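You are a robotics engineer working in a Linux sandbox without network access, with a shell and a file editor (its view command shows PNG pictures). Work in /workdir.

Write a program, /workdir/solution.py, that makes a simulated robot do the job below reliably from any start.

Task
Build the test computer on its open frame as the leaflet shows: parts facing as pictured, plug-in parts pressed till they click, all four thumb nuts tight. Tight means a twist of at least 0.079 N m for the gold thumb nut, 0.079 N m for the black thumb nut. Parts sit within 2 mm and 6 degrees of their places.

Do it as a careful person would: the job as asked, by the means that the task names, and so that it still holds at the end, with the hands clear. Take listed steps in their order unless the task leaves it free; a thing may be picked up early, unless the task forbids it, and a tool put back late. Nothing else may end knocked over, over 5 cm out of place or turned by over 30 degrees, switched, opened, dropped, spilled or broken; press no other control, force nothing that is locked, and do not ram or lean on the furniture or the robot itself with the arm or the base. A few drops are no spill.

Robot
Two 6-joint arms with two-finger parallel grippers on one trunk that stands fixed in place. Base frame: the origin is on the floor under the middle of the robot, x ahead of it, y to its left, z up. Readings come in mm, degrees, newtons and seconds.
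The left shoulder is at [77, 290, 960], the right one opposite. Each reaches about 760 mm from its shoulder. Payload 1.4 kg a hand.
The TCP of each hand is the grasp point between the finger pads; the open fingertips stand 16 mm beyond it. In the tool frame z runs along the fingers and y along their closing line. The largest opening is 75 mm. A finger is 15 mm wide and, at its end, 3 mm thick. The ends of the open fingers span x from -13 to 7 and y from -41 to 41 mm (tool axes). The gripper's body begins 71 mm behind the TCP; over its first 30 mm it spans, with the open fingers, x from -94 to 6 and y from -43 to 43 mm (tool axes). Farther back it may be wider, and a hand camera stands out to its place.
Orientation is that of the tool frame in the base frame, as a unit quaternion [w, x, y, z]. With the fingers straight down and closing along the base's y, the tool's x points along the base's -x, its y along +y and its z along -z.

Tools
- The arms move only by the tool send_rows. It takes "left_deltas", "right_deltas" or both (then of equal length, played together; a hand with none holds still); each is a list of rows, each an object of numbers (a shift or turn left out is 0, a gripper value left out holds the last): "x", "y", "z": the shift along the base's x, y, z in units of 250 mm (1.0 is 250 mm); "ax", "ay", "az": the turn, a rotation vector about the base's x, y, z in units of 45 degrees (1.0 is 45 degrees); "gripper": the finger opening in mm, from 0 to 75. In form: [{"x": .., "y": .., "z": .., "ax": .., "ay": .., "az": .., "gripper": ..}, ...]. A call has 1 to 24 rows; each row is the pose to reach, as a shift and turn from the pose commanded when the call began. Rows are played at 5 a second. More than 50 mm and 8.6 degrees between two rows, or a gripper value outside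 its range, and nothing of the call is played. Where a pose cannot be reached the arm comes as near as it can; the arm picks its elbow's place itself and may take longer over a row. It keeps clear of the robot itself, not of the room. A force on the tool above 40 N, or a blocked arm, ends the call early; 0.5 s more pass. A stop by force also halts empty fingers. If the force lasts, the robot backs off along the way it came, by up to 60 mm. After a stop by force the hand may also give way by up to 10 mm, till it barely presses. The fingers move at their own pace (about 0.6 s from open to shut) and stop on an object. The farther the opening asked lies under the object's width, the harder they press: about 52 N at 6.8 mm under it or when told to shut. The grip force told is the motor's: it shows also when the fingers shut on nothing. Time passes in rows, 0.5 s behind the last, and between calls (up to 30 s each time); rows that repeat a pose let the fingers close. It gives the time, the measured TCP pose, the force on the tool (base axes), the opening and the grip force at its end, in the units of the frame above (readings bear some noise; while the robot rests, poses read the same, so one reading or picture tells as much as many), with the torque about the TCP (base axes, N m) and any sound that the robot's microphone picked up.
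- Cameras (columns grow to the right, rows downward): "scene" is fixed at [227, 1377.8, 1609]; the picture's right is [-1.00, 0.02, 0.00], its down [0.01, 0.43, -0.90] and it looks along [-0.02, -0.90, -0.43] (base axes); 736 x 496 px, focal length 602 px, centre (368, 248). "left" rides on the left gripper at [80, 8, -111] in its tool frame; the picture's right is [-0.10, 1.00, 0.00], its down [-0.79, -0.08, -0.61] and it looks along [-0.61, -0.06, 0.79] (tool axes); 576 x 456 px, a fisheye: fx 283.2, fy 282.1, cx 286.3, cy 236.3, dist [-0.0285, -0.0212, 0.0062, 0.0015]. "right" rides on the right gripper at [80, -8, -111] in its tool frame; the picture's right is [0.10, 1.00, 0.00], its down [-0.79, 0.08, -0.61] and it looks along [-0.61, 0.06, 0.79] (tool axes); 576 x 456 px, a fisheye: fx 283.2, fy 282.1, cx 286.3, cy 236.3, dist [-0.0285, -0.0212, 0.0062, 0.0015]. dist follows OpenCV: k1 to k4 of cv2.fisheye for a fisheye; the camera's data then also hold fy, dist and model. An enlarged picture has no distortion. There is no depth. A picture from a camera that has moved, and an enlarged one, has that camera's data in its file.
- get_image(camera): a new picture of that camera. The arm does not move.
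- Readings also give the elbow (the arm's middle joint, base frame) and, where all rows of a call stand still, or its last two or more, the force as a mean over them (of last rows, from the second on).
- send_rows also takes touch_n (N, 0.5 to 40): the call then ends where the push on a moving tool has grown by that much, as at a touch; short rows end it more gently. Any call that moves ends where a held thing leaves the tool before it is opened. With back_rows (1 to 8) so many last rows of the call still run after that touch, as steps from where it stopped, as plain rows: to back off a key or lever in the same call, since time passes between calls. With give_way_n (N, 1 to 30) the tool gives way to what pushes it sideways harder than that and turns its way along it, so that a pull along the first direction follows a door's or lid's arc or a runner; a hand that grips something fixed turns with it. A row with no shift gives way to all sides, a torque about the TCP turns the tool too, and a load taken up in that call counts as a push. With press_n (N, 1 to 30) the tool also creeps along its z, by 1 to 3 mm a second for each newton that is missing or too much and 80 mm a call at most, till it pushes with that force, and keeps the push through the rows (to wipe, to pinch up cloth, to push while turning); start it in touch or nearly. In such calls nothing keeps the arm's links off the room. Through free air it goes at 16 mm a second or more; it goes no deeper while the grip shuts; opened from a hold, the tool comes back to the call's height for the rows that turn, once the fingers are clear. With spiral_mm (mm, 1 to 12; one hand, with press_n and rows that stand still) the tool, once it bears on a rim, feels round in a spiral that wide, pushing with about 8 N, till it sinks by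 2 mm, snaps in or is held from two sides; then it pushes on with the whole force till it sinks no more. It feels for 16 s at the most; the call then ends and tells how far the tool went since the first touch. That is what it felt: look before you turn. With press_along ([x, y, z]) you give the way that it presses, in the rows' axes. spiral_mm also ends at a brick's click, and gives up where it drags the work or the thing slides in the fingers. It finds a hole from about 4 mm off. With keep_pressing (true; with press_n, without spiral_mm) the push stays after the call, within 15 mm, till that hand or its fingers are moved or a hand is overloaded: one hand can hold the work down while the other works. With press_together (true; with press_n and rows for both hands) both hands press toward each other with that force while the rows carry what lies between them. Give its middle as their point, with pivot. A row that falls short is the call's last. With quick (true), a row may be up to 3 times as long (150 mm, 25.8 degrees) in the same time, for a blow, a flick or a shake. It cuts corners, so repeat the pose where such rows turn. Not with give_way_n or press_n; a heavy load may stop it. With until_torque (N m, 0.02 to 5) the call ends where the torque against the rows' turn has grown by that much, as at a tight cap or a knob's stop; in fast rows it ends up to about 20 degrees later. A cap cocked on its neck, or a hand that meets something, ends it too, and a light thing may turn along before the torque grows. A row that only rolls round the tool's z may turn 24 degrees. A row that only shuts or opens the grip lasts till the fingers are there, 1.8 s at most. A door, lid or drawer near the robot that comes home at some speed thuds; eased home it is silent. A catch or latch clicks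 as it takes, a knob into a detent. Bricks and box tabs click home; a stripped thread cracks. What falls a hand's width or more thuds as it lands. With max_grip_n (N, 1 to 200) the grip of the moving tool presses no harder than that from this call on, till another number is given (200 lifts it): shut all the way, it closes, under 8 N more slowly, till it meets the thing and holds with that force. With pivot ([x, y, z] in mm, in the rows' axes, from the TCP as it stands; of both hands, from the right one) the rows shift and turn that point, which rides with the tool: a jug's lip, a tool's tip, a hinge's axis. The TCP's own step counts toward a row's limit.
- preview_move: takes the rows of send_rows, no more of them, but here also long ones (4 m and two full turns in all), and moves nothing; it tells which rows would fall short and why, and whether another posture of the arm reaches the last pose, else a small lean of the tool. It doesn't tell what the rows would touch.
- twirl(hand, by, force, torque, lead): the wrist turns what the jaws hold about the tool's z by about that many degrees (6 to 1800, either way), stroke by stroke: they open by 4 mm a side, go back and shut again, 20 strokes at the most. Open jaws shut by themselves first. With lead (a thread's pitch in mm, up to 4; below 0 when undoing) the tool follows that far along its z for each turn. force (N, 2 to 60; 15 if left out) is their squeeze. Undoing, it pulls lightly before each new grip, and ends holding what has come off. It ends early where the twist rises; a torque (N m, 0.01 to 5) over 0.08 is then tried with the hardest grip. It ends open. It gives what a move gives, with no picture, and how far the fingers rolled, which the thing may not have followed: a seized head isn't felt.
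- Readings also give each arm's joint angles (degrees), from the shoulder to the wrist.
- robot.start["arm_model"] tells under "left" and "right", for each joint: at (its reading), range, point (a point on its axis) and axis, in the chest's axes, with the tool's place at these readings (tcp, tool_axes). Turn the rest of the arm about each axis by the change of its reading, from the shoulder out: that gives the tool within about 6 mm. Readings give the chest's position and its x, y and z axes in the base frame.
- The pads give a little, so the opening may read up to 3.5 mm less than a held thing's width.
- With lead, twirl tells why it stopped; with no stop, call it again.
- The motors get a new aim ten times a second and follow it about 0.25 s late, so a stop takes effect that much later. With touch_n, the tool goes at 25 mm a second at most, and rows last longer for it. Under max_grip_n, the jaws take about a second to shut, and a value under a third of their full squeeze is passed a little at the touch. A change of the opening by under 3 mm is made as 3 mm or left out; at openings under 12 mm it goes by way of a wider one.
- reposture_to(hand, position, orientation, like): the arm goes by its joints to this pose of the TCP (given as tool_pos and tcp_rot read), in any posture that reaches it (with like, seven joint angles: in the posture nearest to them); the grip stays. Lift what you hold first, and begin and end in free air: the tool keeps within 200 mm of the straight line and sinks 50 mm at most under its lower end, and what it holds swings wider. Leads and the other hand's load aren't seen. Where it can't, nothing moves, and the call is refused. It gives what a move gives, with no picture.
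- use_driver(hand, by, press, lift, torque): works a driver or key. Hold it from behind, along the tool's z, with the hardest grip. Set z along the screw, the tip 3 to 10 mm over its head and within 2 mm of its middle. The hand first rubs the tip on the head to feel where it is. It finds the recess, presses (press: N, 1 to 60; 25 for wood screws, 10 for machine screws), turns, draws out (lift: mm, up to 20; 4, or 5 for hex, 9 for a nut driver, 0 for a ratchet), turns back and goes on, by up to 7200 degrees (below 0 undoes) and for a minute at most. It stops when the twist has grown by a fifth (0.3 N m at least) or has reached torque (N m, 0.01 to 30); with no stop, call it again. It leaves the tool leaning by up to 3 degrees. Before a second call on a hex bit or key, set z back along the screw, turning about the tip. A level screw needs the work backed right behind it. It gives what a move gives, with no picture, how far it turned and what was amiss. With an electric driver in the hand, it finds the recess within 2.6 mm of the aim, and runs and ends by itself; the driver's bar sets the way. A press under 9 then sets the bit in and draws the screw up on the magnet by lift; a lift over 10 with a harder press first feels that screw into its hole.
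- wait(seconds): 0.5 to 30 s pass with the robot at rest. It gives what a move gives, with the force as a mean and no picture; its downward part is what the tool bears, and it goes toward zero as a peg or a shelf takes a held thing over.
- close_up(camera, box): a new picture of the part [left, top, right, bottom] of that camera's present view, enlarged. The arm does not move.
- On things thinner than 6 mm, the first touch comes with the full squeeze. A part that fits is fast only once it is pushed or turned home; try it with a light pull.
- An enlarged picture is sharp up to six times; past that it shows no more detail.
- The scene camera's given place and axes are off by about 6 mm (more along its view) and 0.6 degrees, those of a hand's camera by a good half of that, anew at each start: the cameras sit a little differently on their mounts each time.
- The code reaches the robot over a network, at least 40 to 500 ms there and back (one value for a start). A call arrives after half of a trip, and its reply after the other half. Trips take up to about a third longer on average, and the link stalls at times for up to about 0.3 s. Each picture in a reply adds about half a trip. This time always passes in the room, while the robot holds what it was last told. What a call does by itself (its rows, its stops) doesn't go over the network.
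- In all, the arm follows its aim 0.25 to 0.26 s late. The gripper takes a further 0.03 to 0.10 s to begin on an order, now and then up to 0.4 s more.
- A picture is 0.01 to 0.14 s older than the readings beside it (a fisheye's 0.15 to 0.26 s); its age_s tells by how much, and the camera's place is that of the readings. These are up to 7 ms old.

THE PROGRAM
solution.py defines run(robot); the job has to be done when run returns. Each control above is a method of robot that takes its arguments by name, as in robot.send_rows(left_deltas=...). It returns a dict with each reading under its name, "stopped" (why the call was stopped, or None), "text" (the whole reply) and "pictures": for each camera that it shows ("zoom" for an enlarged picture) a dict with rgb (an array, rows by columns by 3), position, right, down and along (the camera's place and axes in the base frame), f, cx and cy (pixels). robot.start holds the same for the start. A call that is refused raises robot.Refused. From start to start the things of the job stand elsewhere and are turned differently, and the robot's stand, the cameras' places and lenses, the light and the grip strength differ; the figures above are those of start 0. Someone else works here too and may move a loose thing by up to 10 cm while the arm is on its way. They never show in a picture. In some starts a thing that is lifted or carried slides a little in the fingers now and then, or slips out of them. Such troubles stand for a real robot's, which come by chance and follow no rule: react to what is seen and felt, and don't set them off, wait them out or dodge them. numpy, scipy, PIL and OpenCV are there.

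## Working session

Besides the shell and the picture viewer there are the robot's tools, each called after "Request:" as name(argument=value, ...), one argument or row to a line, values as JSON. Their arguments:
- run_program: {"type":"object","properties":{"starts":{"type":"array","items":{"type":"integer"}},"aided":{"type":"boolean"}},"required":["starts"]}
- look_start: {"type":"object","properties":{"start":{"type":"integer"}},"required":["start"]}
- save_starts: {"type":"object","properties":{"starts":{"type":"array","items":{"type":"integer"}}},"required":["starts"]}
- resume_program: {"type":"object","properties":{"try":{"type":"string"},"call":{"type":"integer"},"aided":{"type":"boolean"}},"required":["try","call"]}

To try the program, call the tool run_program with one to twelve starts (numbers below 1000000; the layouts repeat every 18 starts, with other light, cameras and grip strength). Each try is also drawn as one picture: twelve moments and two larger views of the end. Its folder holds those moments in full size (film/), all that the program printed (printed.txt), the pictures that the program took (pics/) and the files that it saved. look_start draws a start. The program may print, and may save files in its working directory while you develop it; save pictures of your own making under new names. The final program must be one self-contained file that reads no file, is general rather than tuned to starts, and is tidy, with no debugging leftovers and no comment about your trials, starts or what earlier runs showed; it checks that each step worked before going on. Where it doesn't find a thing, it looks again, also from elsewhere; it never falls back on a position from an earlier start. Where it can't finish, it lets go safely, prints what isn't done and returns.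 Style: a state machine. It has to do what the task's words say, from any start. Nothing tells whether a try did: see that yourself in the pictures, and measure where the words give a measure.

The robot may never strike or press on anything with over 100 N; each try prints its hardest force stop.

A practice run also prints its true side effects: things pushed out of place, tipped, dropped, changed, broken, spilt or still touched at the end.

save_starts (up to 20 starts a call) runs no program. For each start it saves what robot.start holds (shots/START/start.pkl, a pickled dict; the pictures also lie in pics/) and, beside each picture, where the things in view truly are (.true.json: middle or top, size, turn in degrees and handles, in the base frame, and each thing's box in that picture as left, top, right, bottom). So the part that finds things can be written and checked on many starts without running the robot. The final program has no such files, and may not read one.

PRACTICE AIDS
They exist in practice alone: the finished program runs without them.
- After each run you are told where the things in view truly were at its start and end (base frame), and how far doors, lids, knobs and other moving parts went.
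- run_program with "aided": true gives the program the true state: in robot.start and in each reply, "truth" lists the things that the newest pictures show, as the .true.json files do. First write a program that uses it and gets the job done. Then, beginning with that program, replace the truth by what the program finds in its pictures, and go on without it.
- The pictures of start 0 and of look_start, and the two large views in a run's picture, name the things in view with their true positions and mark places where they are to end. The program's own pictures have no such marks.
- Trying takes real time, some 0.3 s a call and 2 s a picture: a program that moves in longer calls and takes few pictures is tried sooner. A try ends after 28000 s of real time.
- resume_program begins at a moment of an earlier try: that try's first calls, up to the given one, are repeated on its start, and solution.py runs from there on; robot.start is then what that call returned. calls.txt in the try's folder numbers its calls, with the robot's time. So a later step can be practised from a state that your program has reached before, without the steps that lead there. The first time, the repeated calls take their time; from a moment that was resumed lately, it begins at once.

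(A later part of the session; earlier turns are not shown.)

```bash
cd /workdir; cat src/h_plan.py
```

```text
# ------------------------------------------------------------------ clearance

def sheet(corners, step):
    """Points spread over a quadrilateral."""
    a, b, c, d = np.array(corners, float)
    rows = np.linspace(0, 1, math.ceil(max(norm(d - a), norm(c - b)) / step) + 1)
    ends = [(a + share * (d - a), b + share * (c - b)) for share in rows]
    return np.vstack([np.linspace(first, last, math.ceil(norm(last - first) / step) + 1) for first, last in ends])


def skin(solid, step):
    """Points spread over the sides of a solid."""
    under, over = np.split(solid.corners, 2)
    sides = [(under[k - 1], under[k], over[k], over[k - 1]) for k in range(len(under))]
    points = np.vstack([sheet(side, step) for side in sides + ([under, over] if len(under) == 4 else [])])
    return points[spaced(points, range(len(points)), step / 2, len(points))]


class Glove:
    """Points on a shut hand, with the way each moves as it opens and the extra margin that it needs."""

    def __init__(self):
        groups = []
        for side in (1, -1):
            for k, (first, second) in enumerate(zip(FINGER_LEVELS, FINGER_LEVELS[1:])):
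                for face in (2, 3):
                    corners = [(x, side * ring[face], ring[0]) for ring, xs in ((first, (first[1], 6.6)), (second, (6.6, second[1])))
                               for x in xs]
                    groups.append((sheet(corners, 5.0 + 5 * k), side, k * (face - 2)))
            groups.append((sheet([(x, side * 25, z) for x, z in ((-94, -52), (7, -52), (7, -66), (-94, -66))], 14), side, 2))
        groups += [(skin(solid, 20.0), 0, 3) for solid in hand_body()]
        self.points = np.vstack([points for points, _, _ in groups])
        self.sides = np.concatenate([np.full(len(points), side) for points, side, _ in groups])
        self.extras = np.concatenate([np.full(len(points), extra) for points, _, extra in groups])
        self.few = np.unique(np.r_[ConvexHull(self.points + np.outer(self.sides, (0, 15, 0))).vertices])
        self.basis = np.c_[self.points, np.ones(len(self.points)), self.sides / 2].T.astype(np.float32)

    def at(self, tools, openings, chosen=slice(None)):
        frames = np.concatenate([tools[:, :3], tools[:, :3, 1:2] * openings[:, None, None]], 2, dtype=np.float32)
        basis = self.basis[:, chosen]
        return (frames.reshape(-1, 5) @ basis).reshape(len(tools), 3, basis.shape[1]).swapaxes(1, 2)


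GLOVE = Glove()


class Relief:
    """The heights of a scene on a millimetre grid, widened by growing margins."""

    CORNER, SIZE = np.array([150, -750]), np.array([850, 1500])
    WIDER, HIGHER = (1, 3, 5, 8, 12, 17), np.array([0.6, 1.0, 1.2, 4.0, 8.0, 12.0])
    GAPS = np.array([2.7, 4.7, 6.7])

    def __init__(self, things, base=None):
        self.plain = np.full(self.SIZE, BENCH_TOP - 200, np.float32) if base is None else base.plain.copy()
        for shape, frame in things:
            for solid in shape.solids:
                self.stamp(solid, frame)

    def maps(self):
        maps, heights = [], self.plain
        for step in range(1, self.WIDER[-1] + 1):
            heights = cv2.dilate(heights, cv2.getStructuringElement(cv2.MORPH_RECT if step % 2 else cv2.MORPH_CROSS, (3, 3)))
            if step in self.WIDER:
                maps.append(heights + np.float32(self.HIGHER[len(maps)]))
        return np.stack(maps)

    def stamp(self, solid, frame):
        corners = apply(frame, solid.corners)[:, :2] - self.CORNER
        low, high = (np.clip(limit, 0, self.SIZE).astype(int) for limit in (corners.min(0), corners.max(0) + 2))
        normals = solid.normals @ frame[:3, :3].T
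        offsets = solid.offsets + normals @ frame[:3, 3] + 0.5 * np.hypot(normals[:, 0], normals[:, 1])
        x, y = (np.arange(a, b) + corner for a, b, corner in zip(low, high, self.CORNER))
        rise = np.where(np.abs(normals[:, 2]) < 1e-5, 1e-5, normals[:, 2])
        bounds = (offsets - np.multiply.outer(x, normals[:, 0])[:, None] - np.multiply.outer(y, normals[:, 1])) / rise
        top, bottom = bounds[..., rise > 0].min(-1), bounds[..., rise < 0].max(-1)
        patch = self.plain[low[0]:high[0], low[1]:high[1]]
        np.maximum(patch, np.where(top >= bottom, top, -np.inf), out=patch)

    @classmethod
    def cells(cls, points):
        x, y = (np.clip(points[..., k] + float(0.5 - cls.CORNER[k]), 0, float(cls.SIZE[k] - 1)).astype(np.int32) for k in (0, 1))
        return x * int(cls.SIZE[1]) + y

    def spaces(self, low, high):
        """For each cell, the distance to the nearest one whose height over the bench lies outside a range."""
        inside = (self.plain > BENCH_TOP + low) & (self.plain < BENCH_TOP + high)
        return cv2.distanceTransform(inside.astype(np.uint8), cv2.DIST_L2, 5)

    def heights(self, points):
        return self.plain.take(self.cells(points))

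    def lowered(self, kind, frames, ray):
        """Poses moved along a ray until they touch the ground."""
        frames, points = frames.copy(), placed(frames, kind.skin)
        for way in (ray / ray[2], ray / ray[2], UP):
            shifts = np.outer((self.heights(points) - points[..., 2]).max(1), way)
            frames[:, :3, 3] += shifts
            points += shifts[:, None]
        return frames

    def clear(self, points, margins):
        layers = np.minimum(margins, len(self.WIDER) - 1).astype(np.int32) * self.plain.size
        return (points[..., 2] >= self.maps.take(self.cells(points) + layers)).all(-1)

    def under(self, motors):
        """Whether it stays below the wrist's housings."""
        points = motors[..., None, :] + np.array([(16, 0, -23), (-16, 0, -23), (0, 16, -23), (0, -16, -23)])
        return (points[..., 2] >= self.maps[-1].take(self.cells(points))).all((-1, -2))

    def room(self, tools, widths, grades=3):
        """For each hand pose, the widest of the finger gaps that is clear from above; -1 for none."""
        room, left = np.full(len(tools), -1), np.arange(len(tools))
        for grade, finger_gap in enumerate(self.GAPS[:grades]):
            for chosen in (GLOVE.few, slice(None)):
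                fits = [self.clear(GLOVE.at(tools[part], np.minimum(widths[part] + 2 * finger_gap, 75), chosen),
                                   GLOVE.extras[chosen] + grade) for part in np.array_split(left, len(left) // 300 + 1)]
                left = left[np.concatenate(fits)]
            room[left] = grade
        return room


# --------------------------------------------------------------------- grasps

STAND_OFF = 55.0
SHUT_TIPS = oblong((-5.9, 6.6), (-2.8, 2.8), TIP)


def backed(distance):
    """The step of a hand back along its fingers."""
    return pose((0, 0, -distance))


class Grasps:
    """Tool poses in a thing's own frame, with the widths that the fingers meet, a cost and the widest finger gap for each."""

    def __init__(self, frames, widths, costs, rooms=None):
        self.frames, self.widths, self.costs = np.array(frames), np.array(widths, float), np.array(costs, float)
        self.rooms = np.full(len(self.costs), 2) if rooms is None else np.array(rooms)

    def some(self, chosen):
        return Grasps(self.frames[chosen], self.widths[chosen], self.costs[chosen], self.rooms[chosen])


def grasps_at(pinch, kind):
    """Frame, width and cost of the ways to put the pads on two faces."""
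    face, half = pinch.face, pinch.size / 2
    pad = np.array([(x, z) for z in np.arange(0.5, 27, 1.0) for x in np.arange(6.1, -5.9 - 0.87 * z, -1.0)])
    anchors = [np.zeros(2)] + [sign * half * axis * 0.7 for axis in np.eye(2)[half > 26] for sign in (1, -1)]
    for anchor, angle in itertools.product(anchors, np.radians(np.arange(0, 360, 15))):
        way = np.array([math.sin(angle), -math.cos(angle)])
        behind = (half + np.sign(way) * anchor) / (np.abs(way) + 1e-9)
        entry = int(behind[1] <= behind[0])
        for bite, flip in itertools.product(pinch.bites, (1, -1)):
            axes = np.c_[np.cross(flip * pinch.across, way @ face), flip * pinch.across, way @ face]
            tip = anchor + way * ((bite - 6.3 * abs(way[1 - entry])) / abs(way[entry]) - behind[entry])
            touching = tip + np.outer(pad[:, 0], face @ axes[:, 0]) - np.outer(pad[:, 1], way)
            touching = touching[(np.abs(touching) <= half).all(1)]
            if bite < pinch.size[entry] + 3 and len(touching) >= 30:
                arm = norm(face @ (kind.centre - pinch.middle) - touching.mean(0))
                cost = (36 + 0.12 * arm * min(kind.weight, 4.0) + 0.25 * arm) / math.sqrt(min(len(touching), 300)) - 2.0
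                yield pose(pinch.middle + (tip - TIP * way) @ face, axes), pinch.width, cost


def own_rooms(shape, frames, widths):
    """For each grasp, the widest of the finger gaps with which the hand slips over a shape; -1 for none."""
    rooms = np.full(len(frames), -1)
    for grade, finger_gap in enumerate(Relief.GAPS):
        good = np.flatnonzero(rooms == grade - 1)
        for back in (0, 12, 26, 45):
            points = GLOVE.at(frames[good] @ backed(back), np.minimum(widths[good] + 2 * finger_gap, 75))
            owner, spot = np.nonzero(((points > shape.low - 8) & (points < shape.high + 8)).all(-1))
            touch = [shape.distance(points[owner[part], spot[part]]) < 0.4 + 2.0 * GLOVE.extras[spot[part]]
                     for part in np.array_split(np.arange(len(owner)), len(owner) // 5000 + 1)]
            good = np.delete(good, owner[np.concatenate(touch)])
        rooms[good] = grade
    return rooms


@functools.lru_cache(maxsize=None)
def grasps_of(kind):
    """The grasps that the hand can slip over the thing along its fingers."""
    grasps = Grasps(*zip(*(grasp for pinch in kind.pinches for grasp in grasps_at(pinch, kind))))
    grasps.rooms = own_rooms(kind.shape, grasps.frames, grasps.widths)
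    return grasps.some(grasps.rooms >= 0)


def one_grasp(kind, frame, width):
    return Grasps([frame], [width], [0.0], np.maximum(own_rooms(kind.shape, frame[None], np.array([width])), 0))


def crowding(grasps):
    """For all pairs of grasps, a cost for the two hands' closeness; infinite where they would meet."""
    grid, corner, step = hand_field()
    result, extras = np.zeros((len(grasps.frames),) * 2), GLOVE.extras[::3]
    points = GLOVE.at(grasps.frames, grasps.widths + 14, slice(None, None, 3))
    for k, (frame, width) in enumerate(zip(grasps.frames, grasps.widths)):
        local = apply(inverse(frame), points)
        local[..., 1] = np.abs(local[..., 1]) - (width / 2 + 7) * (local[..., 2] > -66)
        cells = np.clip(np.rint((local - corner) / step), 0, np.array(grid.shape) - 1).astype(int)
        spare = grid[tuple(np.moveaxis(cells, -1, 0))] - 7.0 - 3.0 * extras
        result[k] = np.where(spare.min(1) > 0, np.maximum(16.0 - spare[:, extras == 3].min(1), 0) / 5, np.inf)
    return result + result.T


@functools.lru_cache(maxsize=None)
def hand_field():
    """Distances from a shut hand on a grid."""
    corner, step = np.array([-140.0, -60.0, -240.0]), 4.0
    cells = np.stack(np.meshgrid(np.arange(72), np.arange(40), np.arange(76), indexing="ij"), -1)
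    shape = hand_shape(0.0)
    return np.array([shape.distance(corner + step * layer.reshape(-1, 3)) for layer in cells]).reshape(72, 40, 76), corner, step


# ---------------------------------------------------------------------- routes

SHALLOWER = np.array([0.0, 1.5, 3.0])


class Move:
    """What to do next with a thing: the arm, its grasp, the thing's pose and the opening to come or go with."""

    def __init__(self, action, arm, grasp, width, place, opening, cost, shift=None):
        self.action, self.arm, self.grasp, self.width = action, arm, grasp, width
        self.place, self.opening, self.cost, self.shift = place, opening, cost, shift


def towed(thing, point, shift, steps=6):
    """The poses of a thing on the bench while one of its points is moved along."""
    frames, frame, gyration = [], thing.pose, 0.57 * thing.shape.radius
    for k in range(steps):
        arm = (point + k * shift / steps - apply(frame, thing.kind.centre)) * (1, 1, 0)
        swing = math.degrees(np.cross(arm, shift / steps)[2] / (arm @ arm + gyration ** 2))
        frame = shifted(turned_about(frame, point + k * shift / steps, rz(swing)), shift / steps)
        frames.append(frame)
    return np.array(frames)


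def off_trunk(tools):
    """Whether the wrist and the camera keep away from the robot's body."""
    return (placed(tools, np.array([-WRIST_TO_TCP, (95.0, 0.0, -120.0)]))[..., 0] > (170, 200)).all(-1)


class Planner:
    """Finds the cheapest way to bring a thing to a goal, regrasping it on the bench or in the air where needed."""

    REGRASP, HANDOVER = 12.0, 10.0

    def __init__(self, scene):
        self.scene, self.arms = scene, scene.arms

    def reach_costs(self, arm, tools, relief):
        """How awkward tool poses are for an arm; infinite where it can't take them."""
        q = arm.calibration.roughly(tools)
        room = leeway(q)
        good = (room > 1.0) & off_trunk(tools)
        good[good] = relief.under(arm.chain.motors(tools[good], q[good]))
        return np.where(good, 16.0 / (np.maximum(room, 0) + 2.0) + (np.maximum(60.0 - q[..., 2], 0) / 14) ** 2, np.inf)

    def standing_costs(self, grasps, places, relief, upright=1.0, care=1.0, steep=0.4):
        """Cost and finger room for each place, arm and grasp, for a thing that is taken or left from above."""
        tools = places[:, None] @ grasps.frames
        costs = np.full((len(places), 2, len(grasps.frames)), np.inf)
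        where = np.nonzero(tools[..., 2, 2] < -steep)
        tools = tools[where]
        above = tools.copy()
        above[:, 2, 3] += 25.0
        spare = np.array([arm.calibration.leeway(above) for arm in self.arms])
        reach = np.where(spare > -2, [self.reach_costs(arm, tools, relief) for arm in self.arms] + 0.4 * np.maximum(4 - spare, 0), np.inf)
        room = np.full(len(tools), -1)
        useful = np.isfinite(reach).any(0)
        room[useful] = np.minimum(relief.room(tools[useful], grasps.widths[where[1]][useful]), grasps.rooms[where[1]][useful])
        tilt = np.degrees(np.arccos(-np.maximum(tools[:, 2, 2], -1)))
        costs[where[0], :, where[1]] = (care * reach + np.array([2.5, 0.8, 0.0, np.inf])[room] + upright * (tilt / 35) ** 2
                                        + (upright - 1) * (tilt / 35) ** 4).T
        rooms = np.zeros((len(places), len(grasps.frames)), int)
        rooms[where] = room
        return costs, rooms

    def taking_costs(self, grasps, places, relief, whole):
        """The same for a hand that comes and goes along its fingers. whole: the scene with the thing itself."""
        costs, rooms = self.standing_costs(grasps, places, relief, steep=0.12)
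        place, index = np.nonzero(np.isfinite(costs).any(1))
        tools = places[place] @ grasps.frames[index] @ backed(STAND_OFF)
        free = (whole.room(tools, grasps.widths[index] + 2 * Relief.GAPS[rooms[place, index]], 1) >= 0) & off_trunk(tools)
< truncated lines 289-307 >
...ee_spots(relief, 0.8 * kind.shape.radius, banned)
        return np.array([pose(spot, rz(yaw)) @ rest for spot in spots for rest in rests for yaw in range(0, 360, 45)]).reshape(-1, 4, 4)

    def air_places(self, kind):
        count = 400
        random = np.random.default_rng(1)
        places = np.tile(np.eye(4), (count, 1, 1))
        places[:, :3, :3] = Rotation.random(count, random_state=1).as_matrix()
        middles = random.uniform((370, -50, 935), (470, 50, 965), (count, 3))
        places[:, :3, 3] = middles - places[:, :3, :3] @ kind.shape.middle
        return places

    def air_costs(self, grasps, places, relief):
        """Cost for each place, arm and grasp of holding a thing in the air with the hand on its own side."""
        tools = places[:, None] @ grasps.frames
        costs = np.full((len(places), 2, len(grasps.frames)), np.inf)
        for k, arm in enumerate(self.arms):
            where = np.nonzero((tools[..., 2, 2] < -0.15) & (arm.chain.mirror * tools[..., 1, 2] < -0.1))
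            back = tools[where] @ backed(STAND_OFF)
            costs[where[0], k, where[1]] = np.where((arm.calibration.leeway(back) > 3) & off_trunk(back),
                                                    self.reach_costs(arm, tools[where], relief) + 1.0 + back[:, 2, 2], np.inf)
        return costs

    def plan(self, thing, goal, shunned=()):
        """The next move for a thing on the bench or in a hand, or None."""
        grasps = grasps_of(thing.kind)
        if thing.hand is None:
            start, rooms = self.taking_costs(grasps, self.scene.grounded(thing)[None], self.scene.relief(thing), self.scene.relief())
            start = start[0] + grasps.costs + self.penalties(grasps, shunned)
        else:
            held = [one_grasp(thing.kind, inverse(thing.local) @ backed(back), thing.width) for back in SHALLOWER]
            grasps = Grasps(*(np.concatenate([getattr(each, field) for each in (*held, grasps)]) for field in vars(grasps)))
            grasps.costs[:len(held)] = np.inf
            start = np.full((2, len(grasps.frames)), np.inf)
            start[self.arms.index(thing.hand), :len(held)] = SHALLOWER ** 2
        if not np.isfinite(start).any():
            return None
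        stations = [("deliver", *goal.options(self, thing, grasps))]
        ahead = {"deliver": stations[0][2]}
        if (start + ahead["deliver"].min(0, initial=np.inf)).min() > start.min() + goal.good_enough:
            stations += self.detours(thing, grasps, start, ahead, shunned)
        totals = [ahead[action] + start for action, *_ in stations]
        choice = int(np.argmin([total.min(initial=np.inf) for total in totals]))
        if not np.isfinite(totals[choice]).any():
            return None
        action, places, _, leaving = stations[choice]
        place, side, index = np.unravel_index(totals[choice].argmin(), totals[choice].shape)
        cost, width = totals[choice].min(), grasps.widths[index]
        if thing.hand is None:
            return Move("pick", self.arms[side], grasps.frames[index], width, thing.pose, width + 2 * Relief.GAPS[rooms[0, index]], cost)
        if action == "hand_over":
            index = leaving[place, side, index]
            width = grasps.widths[index]
            return Move(action, self.arms[1 - side], grasps.frames[index], width, places[place], width + 16, cost)
        return Move(action, self.arms[side], grasps.frames[index], width, places[place], width + 2 * Relief.GAPS[leaving[place, index]], cost)

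    def penalties(self, grasps, shunned):
        """Makes grasps dearer that are like ones that have failed."""
        result = np.zeros((2, len(grasps.frames)))
        for arm, frame in shunned:
            near = np.linalg.norm(grasps.frames[:, :3, 3] - frame[:3, 3], axis=1) < 12
            result[self.arms.index(arm)] += 3.0 * (near & (np.einsum("kij,ij->k", grasps.frames[:, :3, :3], frame[:3, :3]) > 2.9))
        return result

    def detours(self, thing, grasps, start, ahead, shunned):
        """Adds the costs to the goal by way of the bench and of the other hand."""
        kind, relief = thing.kind, self.scene.relief(thing)
        taking = grasps.costs + self.penalties(grasps, shunned)
        firm, leaning = kind.stands
        spots = self.bench_places(kind, relief, firm + leaning)
        standing, rooms = self.taking_costs(grasps, spots, relief, relief)
        after = np.arange(len(spots)).reshape(-1, len(firm + leaning), 8)
        after[:, len(firm):] = after[:, :1]
        meetings = self.air_places(kind)
        holding = self.air_costs(grasps, meetings, relief) if kind.shape.radius > 25 else np.zeros((0, 2, len(grasps.frames)))
        partners = np.zeros(holding.shape, int)
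        crowded = crowding(grasps) if len(holding) else None
        value = ahead["deliver"].min(0, initial=np.inf)
        for _ in range(4):
            ahead["put_down"] = standing + (standing + taking + value).min((1, 2), keepdims=True)[after.ravel()] + self.REGRASP
            ahead["hand_over"] = np.full(holding.shape, np.inf)
            for place, side in itertools.product(range(len(holding)), (0, 1)):
                onward = holding[place, 1 - side] + taking[1 - side] + value[1 - side]
                givers, takers = np.flatnonzero(np.isfinite(holding[place, side])), np.flatnonzero(np.isfinite(onward))
                if len(givers) and len(takers):
                    pairs = crowded[np.ix_(givers, takers)] + onward[takers]
                    ahead["hand_over"][place, side, givers] = holding[place, side, givers] + pairs.min(1) + self.HANDOVER
                    partners[place, side, givers] = takers[pairs.argmin(1)]
            value = np.min([costs.min(0, initial=np.inf) for costs in ahead.values()], axis=0)
            if np.isfinite(start + value).any():
                break
        return [("put_down", spots, standing, rooms), ("hand_over", meetings, holding, partners)]

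    def prod(self, thing, attempt):
        """The arm, the tool's pose on a standing part and the opening for pressing on its top."""
        size, crown = np.ptp(thing.shape.corners, axis=0)[:2], thing.kind.crown
        along, across = np.eye(3)[np.argsort(-size)]
        tips, touches = SHUT_TIPS, []
        tilts = [np.eye(3), *(turn(axis * angle) for axis in (along, across) for angle in range(-40, 41, 10) if angle)]
        for tilt, closing in itertools.product(tilts, (along, -along, across, -across)):
            axes = tilt @ np.c_[np.cross(closing, -UP), closing, -UP]
            touching = tips[tips @ axes[2] < (tips @ axes[2]).min() + 0.1]
            spread = size.max() > 40 and abs(axes[:, 1] @ along) > 0.999
            wobble = (size.min() < 20 < size.max() / 2) * (12.5 - np.ptp(touching @ axes.T @ across)) * (0.2 + 0.1 * norm(crown[:2]))
            touches.append((pose(crown - axes @ touching.mean(0), axes), 0.35 * size.max() * spread, wobble))
        touches = Grasps(*zip(*touches))
        costs = self.standing_costs(touches, raised(thing.pose, 5.0)[None], self.scene.relief(), 3.0)[0][0] + touches.costs
        if not np.isfinite(costs).any():
            raise Trouble(f"the top of the {thing.name} is out of reach")
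        for side, index in np.argwhere(np.isfinite(costs)):
            arm, frame = self.arms[side], touches.frames[index]
            strength = arm.strength(arm.calibration.exact(thing.pose @ frame), apply(inverse(frame), crown))
            costs[side, index] += max(36.0 + 4 * attempt - strength, 0.0) * (0.3 + 0.3 * attempt)
        side, index = np.unravel_index(costs.argmin(), costs.shape)
        return self.arms[side], touches.frames[index], touches.widths[index]

    def vantage(self, arm, thing):
        """The way to a pose from which an idle hand's camera sees a held part from the side, or None."""
        holder, mount, lens, relief = thing.hand, arm.calibration.mount, arm.lens, self.scene.relief()
        foot = apply(thing.pose, (*thing.shape.middle[:2], thing.shape.low[2] + 10.0))
        hands = [hand_axes(yaw, pitch) for yaw in range(-150, 151, 15) for pitch in (-5, 10, 25)]
        tools = np.array([pose(foot - axes @ apply(mount, (0, 0, far)), axes) for axes in hands for far in (240, 290, 340)])
        eyes, points = tools @ mount, GLOVE.at(tools, np.full(len(tools), 75.0))
        costs = self.reach_costs(arm, tools, relief) + np.linalg.norm(eyes[:, :3, 3] - foot, axis=1) / 100
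        costs -= 8 * np.abs(eyes[:, :3, 2] @ holder.tool[:3, 1])
        apart = (placed(tools, -WRIST_TO_TCP[None])[:, 0, 1] - apply(holder.tool, -WRIST_TO_TCP)[1]) * arm.chain.mirror
        costs[(apart < 115) | (eyes[:, 0, 3] < 230) | ~relief.clear(points, np.full(points.shape[1], 5))] = np.inf
        rated = []
        for k in np.argsort(costs)[:min(np.isfinite(costs).sum(), 30)]:
            if min(hand_shape(75.0).distance(apply(inverse(raised(holder.tool, up)), points[k, ::2])).min() for up in (-25, 25, 75)) > 20:
                lens.eye = eyes[k]
                rated.append((costs[k] - 8 * self.scene.exposure(lens, thing), k))
        for _, k in sorted(rated)[:3]:
            with contextlib.suppress(Trouble):
                return self.way(arm, arm.calibration.exact(tools[k]))

    # ---- drawing the frame nearer

    def berth(self):
        """Where the frame is handiest: between the trays, near the bench's edge, toward the left arm."""
        bench, frame = self.scene.bench.pose, self.scene.computer.pose
        square = rz(wrap(heading(bench) - heading(frame), 90)) @ frame[:3, :3]
        reach = np.abs(self.scene.computer.kind.shape.corners @ (bench[:3, :3].T @ square).T).max(0)
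        x = max(BENCH_X[0] + reach[0] + 6.0, apply(inverse(bench), (430, 0, 0))[0])
        right, left = RACK_AT[1] + 120 + reach[1], -104 - reach[1]
        return pose(apply(bench, (x, max(left - 18.0, (left + right) / 2), 0)), square)

    @staticmethod
    def remoteness(frame, berth):
        away = (frame - berth)[:2, 3]
        return math.hypot(away[0], 0.6 * away[1]) + 1.2 * max(gap(frame, berth)[1] - 3.0, 0.0)

    def lane(self, berth, margin):
        """A block over the ground that the frame covers on its way."""
        corners = np.vstack([apply(frame, self.scene.computer.kind.shape.corners) for frame in (self.scene.computer.pose, berth)])
        corners = np.vstack([corners[:, :2] + margin * rz(angle)[:2, 0] for angle in range(0, 360, 45)])
        return Shape([prism(corners[ConvexHull(corners).vertices], (BENCH_TOP - 10, BENCH_TOP + 200), None, sharp=False)])

    def reserved(self):
        """The strip beside the rack, if a flat fan is yet to be tipped up there."""
        strip = Shape([box((-130, 130), (-250, -100), (0, 100), None, pose(RACK_AT), sharp=False)])
        return [(strip, self.scene.bench.pose) for fan in self.scene.named("fan") if fan.local is not None and lean(fan.pose) > 60]

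    def pull(self, berth):
        """The pull at a stud that brings the frame nearest to its berth, or None."""
        computer, relief = self.scene.computer, self.scene.relief(self.scene.computer)
        rim = sheet([(-103, -123, 0), (103, -123, 0), (103, 123, 0), (-103, 123, 0)], 4.0)
        feet = oblong((-94, 94), (-112, 112), 0)
        grasps = grasps_of(computer.kind)
        standing, _ = self.standing_costs(grasps, computer.pose[None], self.scene.relief())

        def distance(frame):
            return self.remoteness(frame, berth)

        pulls = []
        for stud, length, angle in itertools.product(STUDS, (15, 25, 35, 50, 65), range(0, 360, 15)):
            shift = length * rz(angle)[:, 0]
            frames = towed(computer, apply(computer.pose, (*stud, 0)), shift)
            if (distance(frames[-1]) < distance(computer.pose) - 6 and relief.heights(placed(frames[1:], rim)).max() < BENCH_TOP + 1
                    and relief.heights(placed(frames, feet)).min() > BENCH_TOP - 1):
                own = np.linalg.norm(grasps.frames[:, :2, 3] - stud, axis=1) < 40
                ends = np.array([shifted(tool, shift) for tool in computer.pose @ grasps.frames])
                costs = standing[0] + grasps.costs + [np.where(own, self.reach_costs(arm, ends, relief), np.inf) for arm in self.arms]
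                side, k = np.unravel_index(costs.argmin(), costs.shape)
                cost = distance(frames[-1]) + costs.min()
                pulls.append(Move("draw", self.arms[side], grasps.frames[k], grasps.widths[k], frames[-1], 22.0, cost, shift))
        return min((move for move in pulls if np.isfinite(move.cost)), key=lambda move: move.cost, default=None)

    # ---- ways through the air

    def lifted(self, arm, q, height, aside):
        """Joint positions on the way up to a height, as far as the joints allow, and out from beside the other hand."""
        tool = arm.calibration.tool(Posture(q, np.zeros(6)))
        near = gap(tool, self.arms[arm is self.arms[0]].tool)[0] < 220
        shift = np.array([0.0, near * aside * arm.chain.mirror, max(height - tool[2, 3], 0.0)])
        return [q] if norm(shift) < 2 else [q, *arm.line(tool, shifted(tool, shift))]

    def passes(self, arm, first, last, relief):
        """Whether the hand and its load get from one posture to another with room to spare."""
        count = math.ceil(np.abs(last - first).max() / 1.5) + 1
        path = np.linspace(first, last, count + 1)
        tools = np.array([arm.calibration.tool(Posture(q, np.zeros(6))) for q in path])
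        points = GLOVE.at(tools, np.full(len(tools), arm.opening))
        if arm.load is not None:
            points = np.concatenate([points, placed(tools @ arm.load.local, arm.load.kind.skin)], axis=1)
        if not (relief.clear(points, np.full(points.shape[1], 5)) & relief.under(arm.chain.motors(tools, path))).all():
            return False
        other = self.arms[arm is self.arms[0]]
        obstacles = [(hand_shape(75.0), other.tool)] + ([(other.load.shape, other.load.pose)] if other.load else [])
        for shape, frame in obstacles:
            local = apply(inverse(frame), points[:, ::2].reshape(-1, 3))
            local = local[np.linalg.norm(local - shape.middle, axis=1) < shape.radius + 12]
            if len(local) and shape.distance(local).min() < 6.0:
                return False
        return True

    def way(self, arm, q):
        """Joint positions that lead to q: up, across and down."""
        relief = self.scene.relief()
        for aside, height in itertools.product((0, 60, 130), BENCH_TOP + np.r_[40:160:20, 160:330:35]):
            rise, fall = self.lifted(arm, arm.goal, height, aside), self.lifted(arm, q, height, aside)
            for between in ([], [arm.resting]):
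                stops = [rise[-1], *between, fall[-1]]
                if (not between or height > BENCH_TOP + 220) and all(self.passes(arm, a, b, relief) for a, b in zip(stops, stops[1:])):
                    return rise[1:] + between + fall[::-1]
        raise Trouble(f"no free way for the {arm.side} arm")
```

```bash
cd /workdir; cat src/j_job.py; cat dev/falls.py; cat dev/rend.py
```

```text
# ------------------------------------------------------------------- the job

class Job:
    """The build as a state machine. Each state is a method that gives the name of the next one."""

    PATIENCE = 12

    def __init__(self, robot):
        self.robot, self.scene = robot, Scene(robot)
        self.skills = Skills(self.scene)
        self.planner, self.arms = self.skills.planner, self.scene.arms
        self.steps = seats(self.scene.computer)
        self.goal = self.thing = self.move = self.hand = self.berth = self.failed = None
        self.pulls, self.lookouts, self.coaxings, self.start_afresh = 8, -1, 0, False
        self.state, self.troubles, self.searches, self.shunned = "survey", 0, 0, []

    def advance(self):
        try:
            self.state = getattr(self, self.state)()
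        except (Trouble, self.robot.Refused) as trouble:
            print(f"Trouble in '{self.state}': {trouble}")
            self.troubles, self.failed = self.troubles + 1, self.state
            self.state = "recover" if self.troubles < self.PATIENCE else "finish"

    def survey(self):
        for arm in self.arms:
            self.skills.park(arm)
        for arm, outlook in itertools.product(self.arms, OUTLOOKS):
            self.skills.look_from(arm, outlook, first=True)
        return "choose"

    def choose(self):
        """Takes up the next step of the leaflet, once the frame stands within easy reach."""
        if not self.steps:
            return "finish"
        self.goal = self.steps[0]
        if self.scene.computer.local is None or (self.searches < 3 and self.strays()):
            return "search"
        if self.lookouts < 2 * len(NOOKS) - 1 and len(self.scene.placed()) < len(self.scene.things):
            return "search"
        if self.start_afresh and any(arm.load for arm in self.arms):
            self.goal = Aside(None)
            return self.decide([])
        self.start_afresh = False
        if self.pulls:
            return "arrange"
        things = [thing for thing in self.scene.named(self.goal.name) if thing.local is not None]
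        for thing in things:
            if self.goal.screwed and thing.hand is None and gap(thing.pose, self.skills.place(self.goal))[0] < 9:
                self.thing = thing
                return "tighten"
        return self.decide(things) if things else "search"

    def strays(self):
        """The things that have gone missing since they were seen."""
        return [thing for thing in self.scene.things if thing.local is None and thing.last is not None]

    def decide(self, things):
        """Plans for the one of some things that is easiest to bring to the goal."""
        held = [arm.load for arm in self.arms if arm.load is not None]
        moves = [(self.planner.plan(thing, self.goal, self.shunned), thing) for thing in held or things]
        self.move, self.thing = min(moves, key=lambda entry: entry[0].cost if entry[0] else np.inf)
        trace("choose", self.thing.name, *((self.move.action, self.move.arm.side, self.move.cost, self.move.opening, (self.move.place @ self.move.grasp)[:3, 2], self.move.place[:3, 3]) if self.move else ()))
        return self.move.action if self.move else "coax"

    def arrange(self):
        """Clears the way for the frame and plans the next pull at it."""
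        computer = self.scene.computer
        self.berth = self.planner.berth() if self.berth is None else self.berth
        lane = self.planner.lane(self.berth, 22.0)
        things = [thing for thing in self.scene.placed() if thing is not computer and self.scene.is_loose(thing)
                  and lane.distance(apply(thing.pose, thing.shape.corners)).min() <= (-22.0 if thing.shape.radius > 40 else 0.0)]
        if self.planner.remoteness(computer.pose, self.berth) > (25.0 if self.berth[0, 3] < 460 else 12.0) or any(arm.load for arm in self.arms):
            if things and self.troubles < 3 or any(arm.load for arm in self.arms):
                self.goal = Aside(Relief([(lane, pose()), *self.planner.reserved()]))
                return self.decide(things)
            self.move = self.planner.pull(self.berth)
            trace("pull", gap(computer.pose, self.berth), *((self.move.arm.side, self.move.shift, self.move.grasp[:3, 3]) if self.move else ()))
            if self.move is not None:
                self.pulls -= 1
                return "draw"
        self.pulls = 0
        return "choose"

    def draw(self):
        self.skills.draw(self.move)
        return "choose"

    def search(self):
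        """Looks round for what is missing: first where a thing was last, then from another place each time."""
        self.searches += 1
        if self.searches > 44:
            raise Trouble(f"no {self.goal.name} is to be seen")
        if self.strays() and self.searches % 12 in (1, 2):
            self.skills.look_over(self.strays()[0], (0, 50, -50)[self.searches % 3])
        else:
            self.lookouts += 1
            rounds, k = divmod(self.lookouts // 2, len(NOOKS + OUTLOOKS))
            (x, y, z), yaw, pitch = (NOOKS + OUTLOOKS)[k]
            self.skills.look_from(self.arms[self.lookouts % 2], ((x, y - 25 * (rounds % 3), z), yaw + 15 * (rounds % 3), pitch))
        return "choose"

    def coax(self):
        """Plans for a thing that no grasp fits."""
        self.coaxings += 1
        self.move = Coaxer(self.planner).plan(self.thing) if self.thing.hand is None and self.coaxings < 25 else None
        if self.move is None:
            raise Trouble(f"the {self.thing.name} cannot be got hold of")
        trace("coax", self.thing.name, self.move.action, self.move.arm.side, self.move.cost, self.move.opening, self.move.shift, self.move.place[:3, 3])
        return self.move.action

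    def drag(self):
        self.skills.drag(self.move, self.thing)
        return "choose"

    def shove(self):
        self.skills.shove(self.move, self.thing)
        return "choose"

    def tip_up(self):
        self.skills.tip_up(self.move, self.thing)
        return "choose"

    def pick(self):
        self.skills.pick(self.move, self.thing)
        return "choose"

    def put_down(self):
        self.skills.put_down(self.move)
        return "choose"

    def hand_over(self):
        self.skills.hand_over(self.move, self.thing)
        return "choose"

    def deliver(self):
        if isinstance(self.goal, Aside):
            return "put_down"
        self.goal.local, self.hand = inverse(self.scene.computer.pose) @ self.move.place, self.move.arm
        if self.goal.screwed:
            self.skills.fasten(self.move, self.goal)
            return "tighten"
        self.goal.presses = 0
        self.skills.fit(self.move, self.goal)
        return "check"

    def tighten(self):
        self.hand = self.skills.tighten(self.thing, self.goal)
        return "check"

    def check(self):
        """A part is done when it is seen in its place and, if it is to, has clicked or got tight."""
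        seat = self.goal
        across, low, height = self.skills.inspect(self.hand, self.thing, seat)
        in_socket = across < 3.0 and height < seat.rim + 1.0
        if in_socket and len(seat.forces) > 1 and not (seat.fast or seat.presses) and low > 4.0 and seat.hardest < max(seat.forces):
            return "refit"
        if seat.plugged and in_socket and (not seat.fast and seat.presses < 3 or height > 2.2 and seat.presses < 1):
            return "press"
        if not seat.fast and (across > 2.0 or height > 2.0):
            if across == np.inf:
                self.thing.forget()
            raise Trouble(f"the {self.thing.name} does not sit right")
        if seat.plugged and not seat.fast:
            print(f"Not sure: the {seat.name} is down in its socket, but no click was heard")
        self.skills.join(self.thing, seat)
        self.steps.pop(0)
        self.troubles, self.searches, self.coaxings, self.shunned = 0, 0, 0, []
        return "choose"

    def refit(self):
        self.goal.presses += 1
        self.move = self.planner.plan(self.thing, self.goal)
        if self.move is not None:
            self.hand = self.move.arm
            self.skills.refit(self.move, self.thing, self.goal)
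        return "check" if self.thing.local is not None else "choose"

    def press(self):
        self.hand = self.skills.press(self.thing, self.goal)
        self.goal.presses += 1
        return "check"

    def recover(self):
        """Gets the hands clear and has the next try go another way."""
        if self.move is not None and self.failed in ("pick", "hand_over", "draw"):
            self.shunned.append((self.move.arm, self.move.grasp))
        for arm in self.arms:
            self.skills.get_clear(arm)
        self.start_afresh = self.troubles % 2 == 0
        lying = self.thing is not None and self.thing.local is not None and self.thing.hand is None
        return "review" if lying and self.failed in ("pick", "drag", "shove", "tip_up") else "choose"

    def review(self):
        """Looks what a mishap has done to a thing and its neighbours."""
        self.scene.distrust(self.thing.middle)
        self.skills.look_over(self.thing, (0, 40, -40)[self.troubles % 3])
        return "choose"

    def finish(self):
        """Leaves the hands empty and clear of everything."""
        for arm in sorted(self.arms, key=lambda arm: arm.load is None):
            with contextlib.suppress(Trouble, self.robot.Refused):
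                if self.steps:
                    self.skills.get_clear(arm)
                if arm.load is not None:
                    self.skills.lay_down(arm)
                self.skills.park(arm)
        for step in self.steps:
            print(f"Not done: the {step.name}")


def run(robot):
    job = Job(robot)
    while job.state is not None:
        job.advance()
"""falls.py seed0 seed1 : random landed poses, is there a plan?"""
exec(open('/workdir/dev/sim.py').read().split("if __name__")[0])
def dense(kind):
    ends=np.concatenate([s.edges for s in kind.shape.solids]); L=np.linalg.norm(ends[:,1]-ends[:,0],axis=1).sum()
    p=np.vstack([kind.shape.corners,points_along(ends,max(2.,L/1500))[0]])
    ex=[sheet(s.corners[:4],4.) for s in kind.shape.solids if len(s.corners)==8]+[sheet(s.corners[4:],4.) for s in kind.shape.solids if len(s.corners)==8]
    p=np.vstack([p,*ex]); return p[spaced(p,range(len(p)),2.5+kind.shape.radius/40,900)]
def fall(kind,relief,frame,rng):
    P=dense(kind); r=kind.shape.radius
    def low(F):
        p=placed(F,P); F=F.copy(); F[:,2,3]+=(relief.heights(p)-p[...,2]).max(1); return F
    F=low(frame[None])[0]; mu=rng.uniform(.15,.5)
    for it in range(140):
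        j=rng.normal(size=(40,6))*(1.2,1.2,0,3,3,2)*rng.choice([1,.5,.2]); j[:,:2]+=np.radians(np.c_[j[:,4],-j[:,3]])*rng.uniform(0,1,(40,1))*min(r,30); j[0]=0
        G=low(twisted(F,apply(F,kind.centre),j)); c=placed(G,kind.centre[None])[:,0]
        F=G[(c[:,2]+mu*.3*np.linalg.norm(c[:,:2]-c[0,:2],axis=1)).argmin()]
    return F
def trial(seed,show=False):
    rng=np.random.default_rng(seed); L=int(rng.integers(18)); job=world(L); S=job.scene; K=job.skills; Z=np.zeros((6,6))
    berth=K.planner.berth(); lane=K.planner.lane(berth,22.); S.computer.put(berth,Z); job.pulls=0
    for t in S.things:
        if t is not S.computer and t.shape.radius<20 and (lane.distance(apply(t.pose,t.shape.corners)).min()<=0 or t.middle[0]>640):
            sp=K.planner.free_spots(S.relief(t),15,Relief([(lane,pose())])); t.put(pose(sp[rng.integers(len(sp))])@t.kind.rests[0],Z)
    k=seed%16
    for seat in job.steps[:k]: K.join(S.named(seat.name)[0],seat)
    job.steps=job.steps[k:k+1]; seat=job.steps[0]; th=S.named(seat.name)[0]
    for t in S.named(seat.name)[1:]:
        if 'nut' in t.name: S.things.remove(t)
    if seat.name=='fan' and lean(th.pose)>60: th.put(S.homes(th)[0],Z)
    way=(K.place(seat)[:3,3]-th.middle)*(1,1,0); shift=unit(way)*min(rng.uniform(0,110),norm(way))+np.r_[rng.normal(size=2)*18,0]
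    A=Rotation.from_rotvec(rng.normal(size=3)*rng.choice([15,35,70])/(1+th.shape.radius/100),degrees=True).as_matrix()
    F=fall(th.kind,S.relief(th),shifted(turned_about(th.pose,th.middle,A),shift),rng); th.last=th.pose; th.put(F,Z)
    if apply(F,th.shape.corners)[:,2].min()<730: return print(seed,'off bench')
    head='%d L%d %s @%s z%.0f-%.0f lean%.0f'%(seed,L,th.name,(th.middle-S.bench.pose[:3,3])[:2].round(),*(f(apply(F,th.shape.corners)[:,2])-740 for f in(min,max)),lean(F))
    if show: return job,th
    if seat.name=='memory': job.scene.named=lambda name: [t for t in S.things if t.name==name and (name!='memory' or t is th)]
    t=time.time(); txt=play(job); print(head,'|',' '.join(txt.split()),'%.0fs'%(time.time()-t),flush=True)
if __name__=='__main__':
    for s in (range(int(sys.argv[2]),int(sys.argv[3])) if sys.argv[1]=='r' else map(int,sys.argv[1:])):
        try: trial(s)
        except Exception as e:
            import traceback; print(s,'ERR',traceback.format_exc(limit=-2))
import os
os.environ['OMP_NUM_THREADS']='1'
exec(open('/workdir/dev/falls.py').read().split("\nif __name__")[0])
def render(job,th,size=380,half=110):
    S=job.scene; c=th.middle; eye=pose(c+(-120,-40,330)); z=unit(c-eye[:3,3]); x=unit(np.cross(z,(1,0,0))); y=np.cross(z,x)
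    g=(np.indices((size,size)).transpose(1,2,0)-size/2)/size*2*half/370
    rays=unit(z+g[...,1:]*x+g[...,:1]*y).reshape(-1,3)
    sc=[(t.shape,t.pose) for t in [S.bench,*S.placed()]]
    d,col,n,w=cast(sc,eye[:3,3],rays); im=np.nan_to_num(col*(0.55+.3*n[:,2:]+.15*n[:,:1]-.12*n[:,1:2])*1.5,nan=30).reshape(size,size,3)
    return np.ascontiguousarray(np.clip(im,0,255).astype(np.uint8))
ims=[]
for s in map(int,sys.argv[1:]):
    job,th=trial(s,True); im=render(job,th,half=max(100,1.4*th.shape.radius)); cv2.putText(im,str(s),(5,20),0,.7,(255,255,0),2); ims.append(im)
show(ims,4,False)
```

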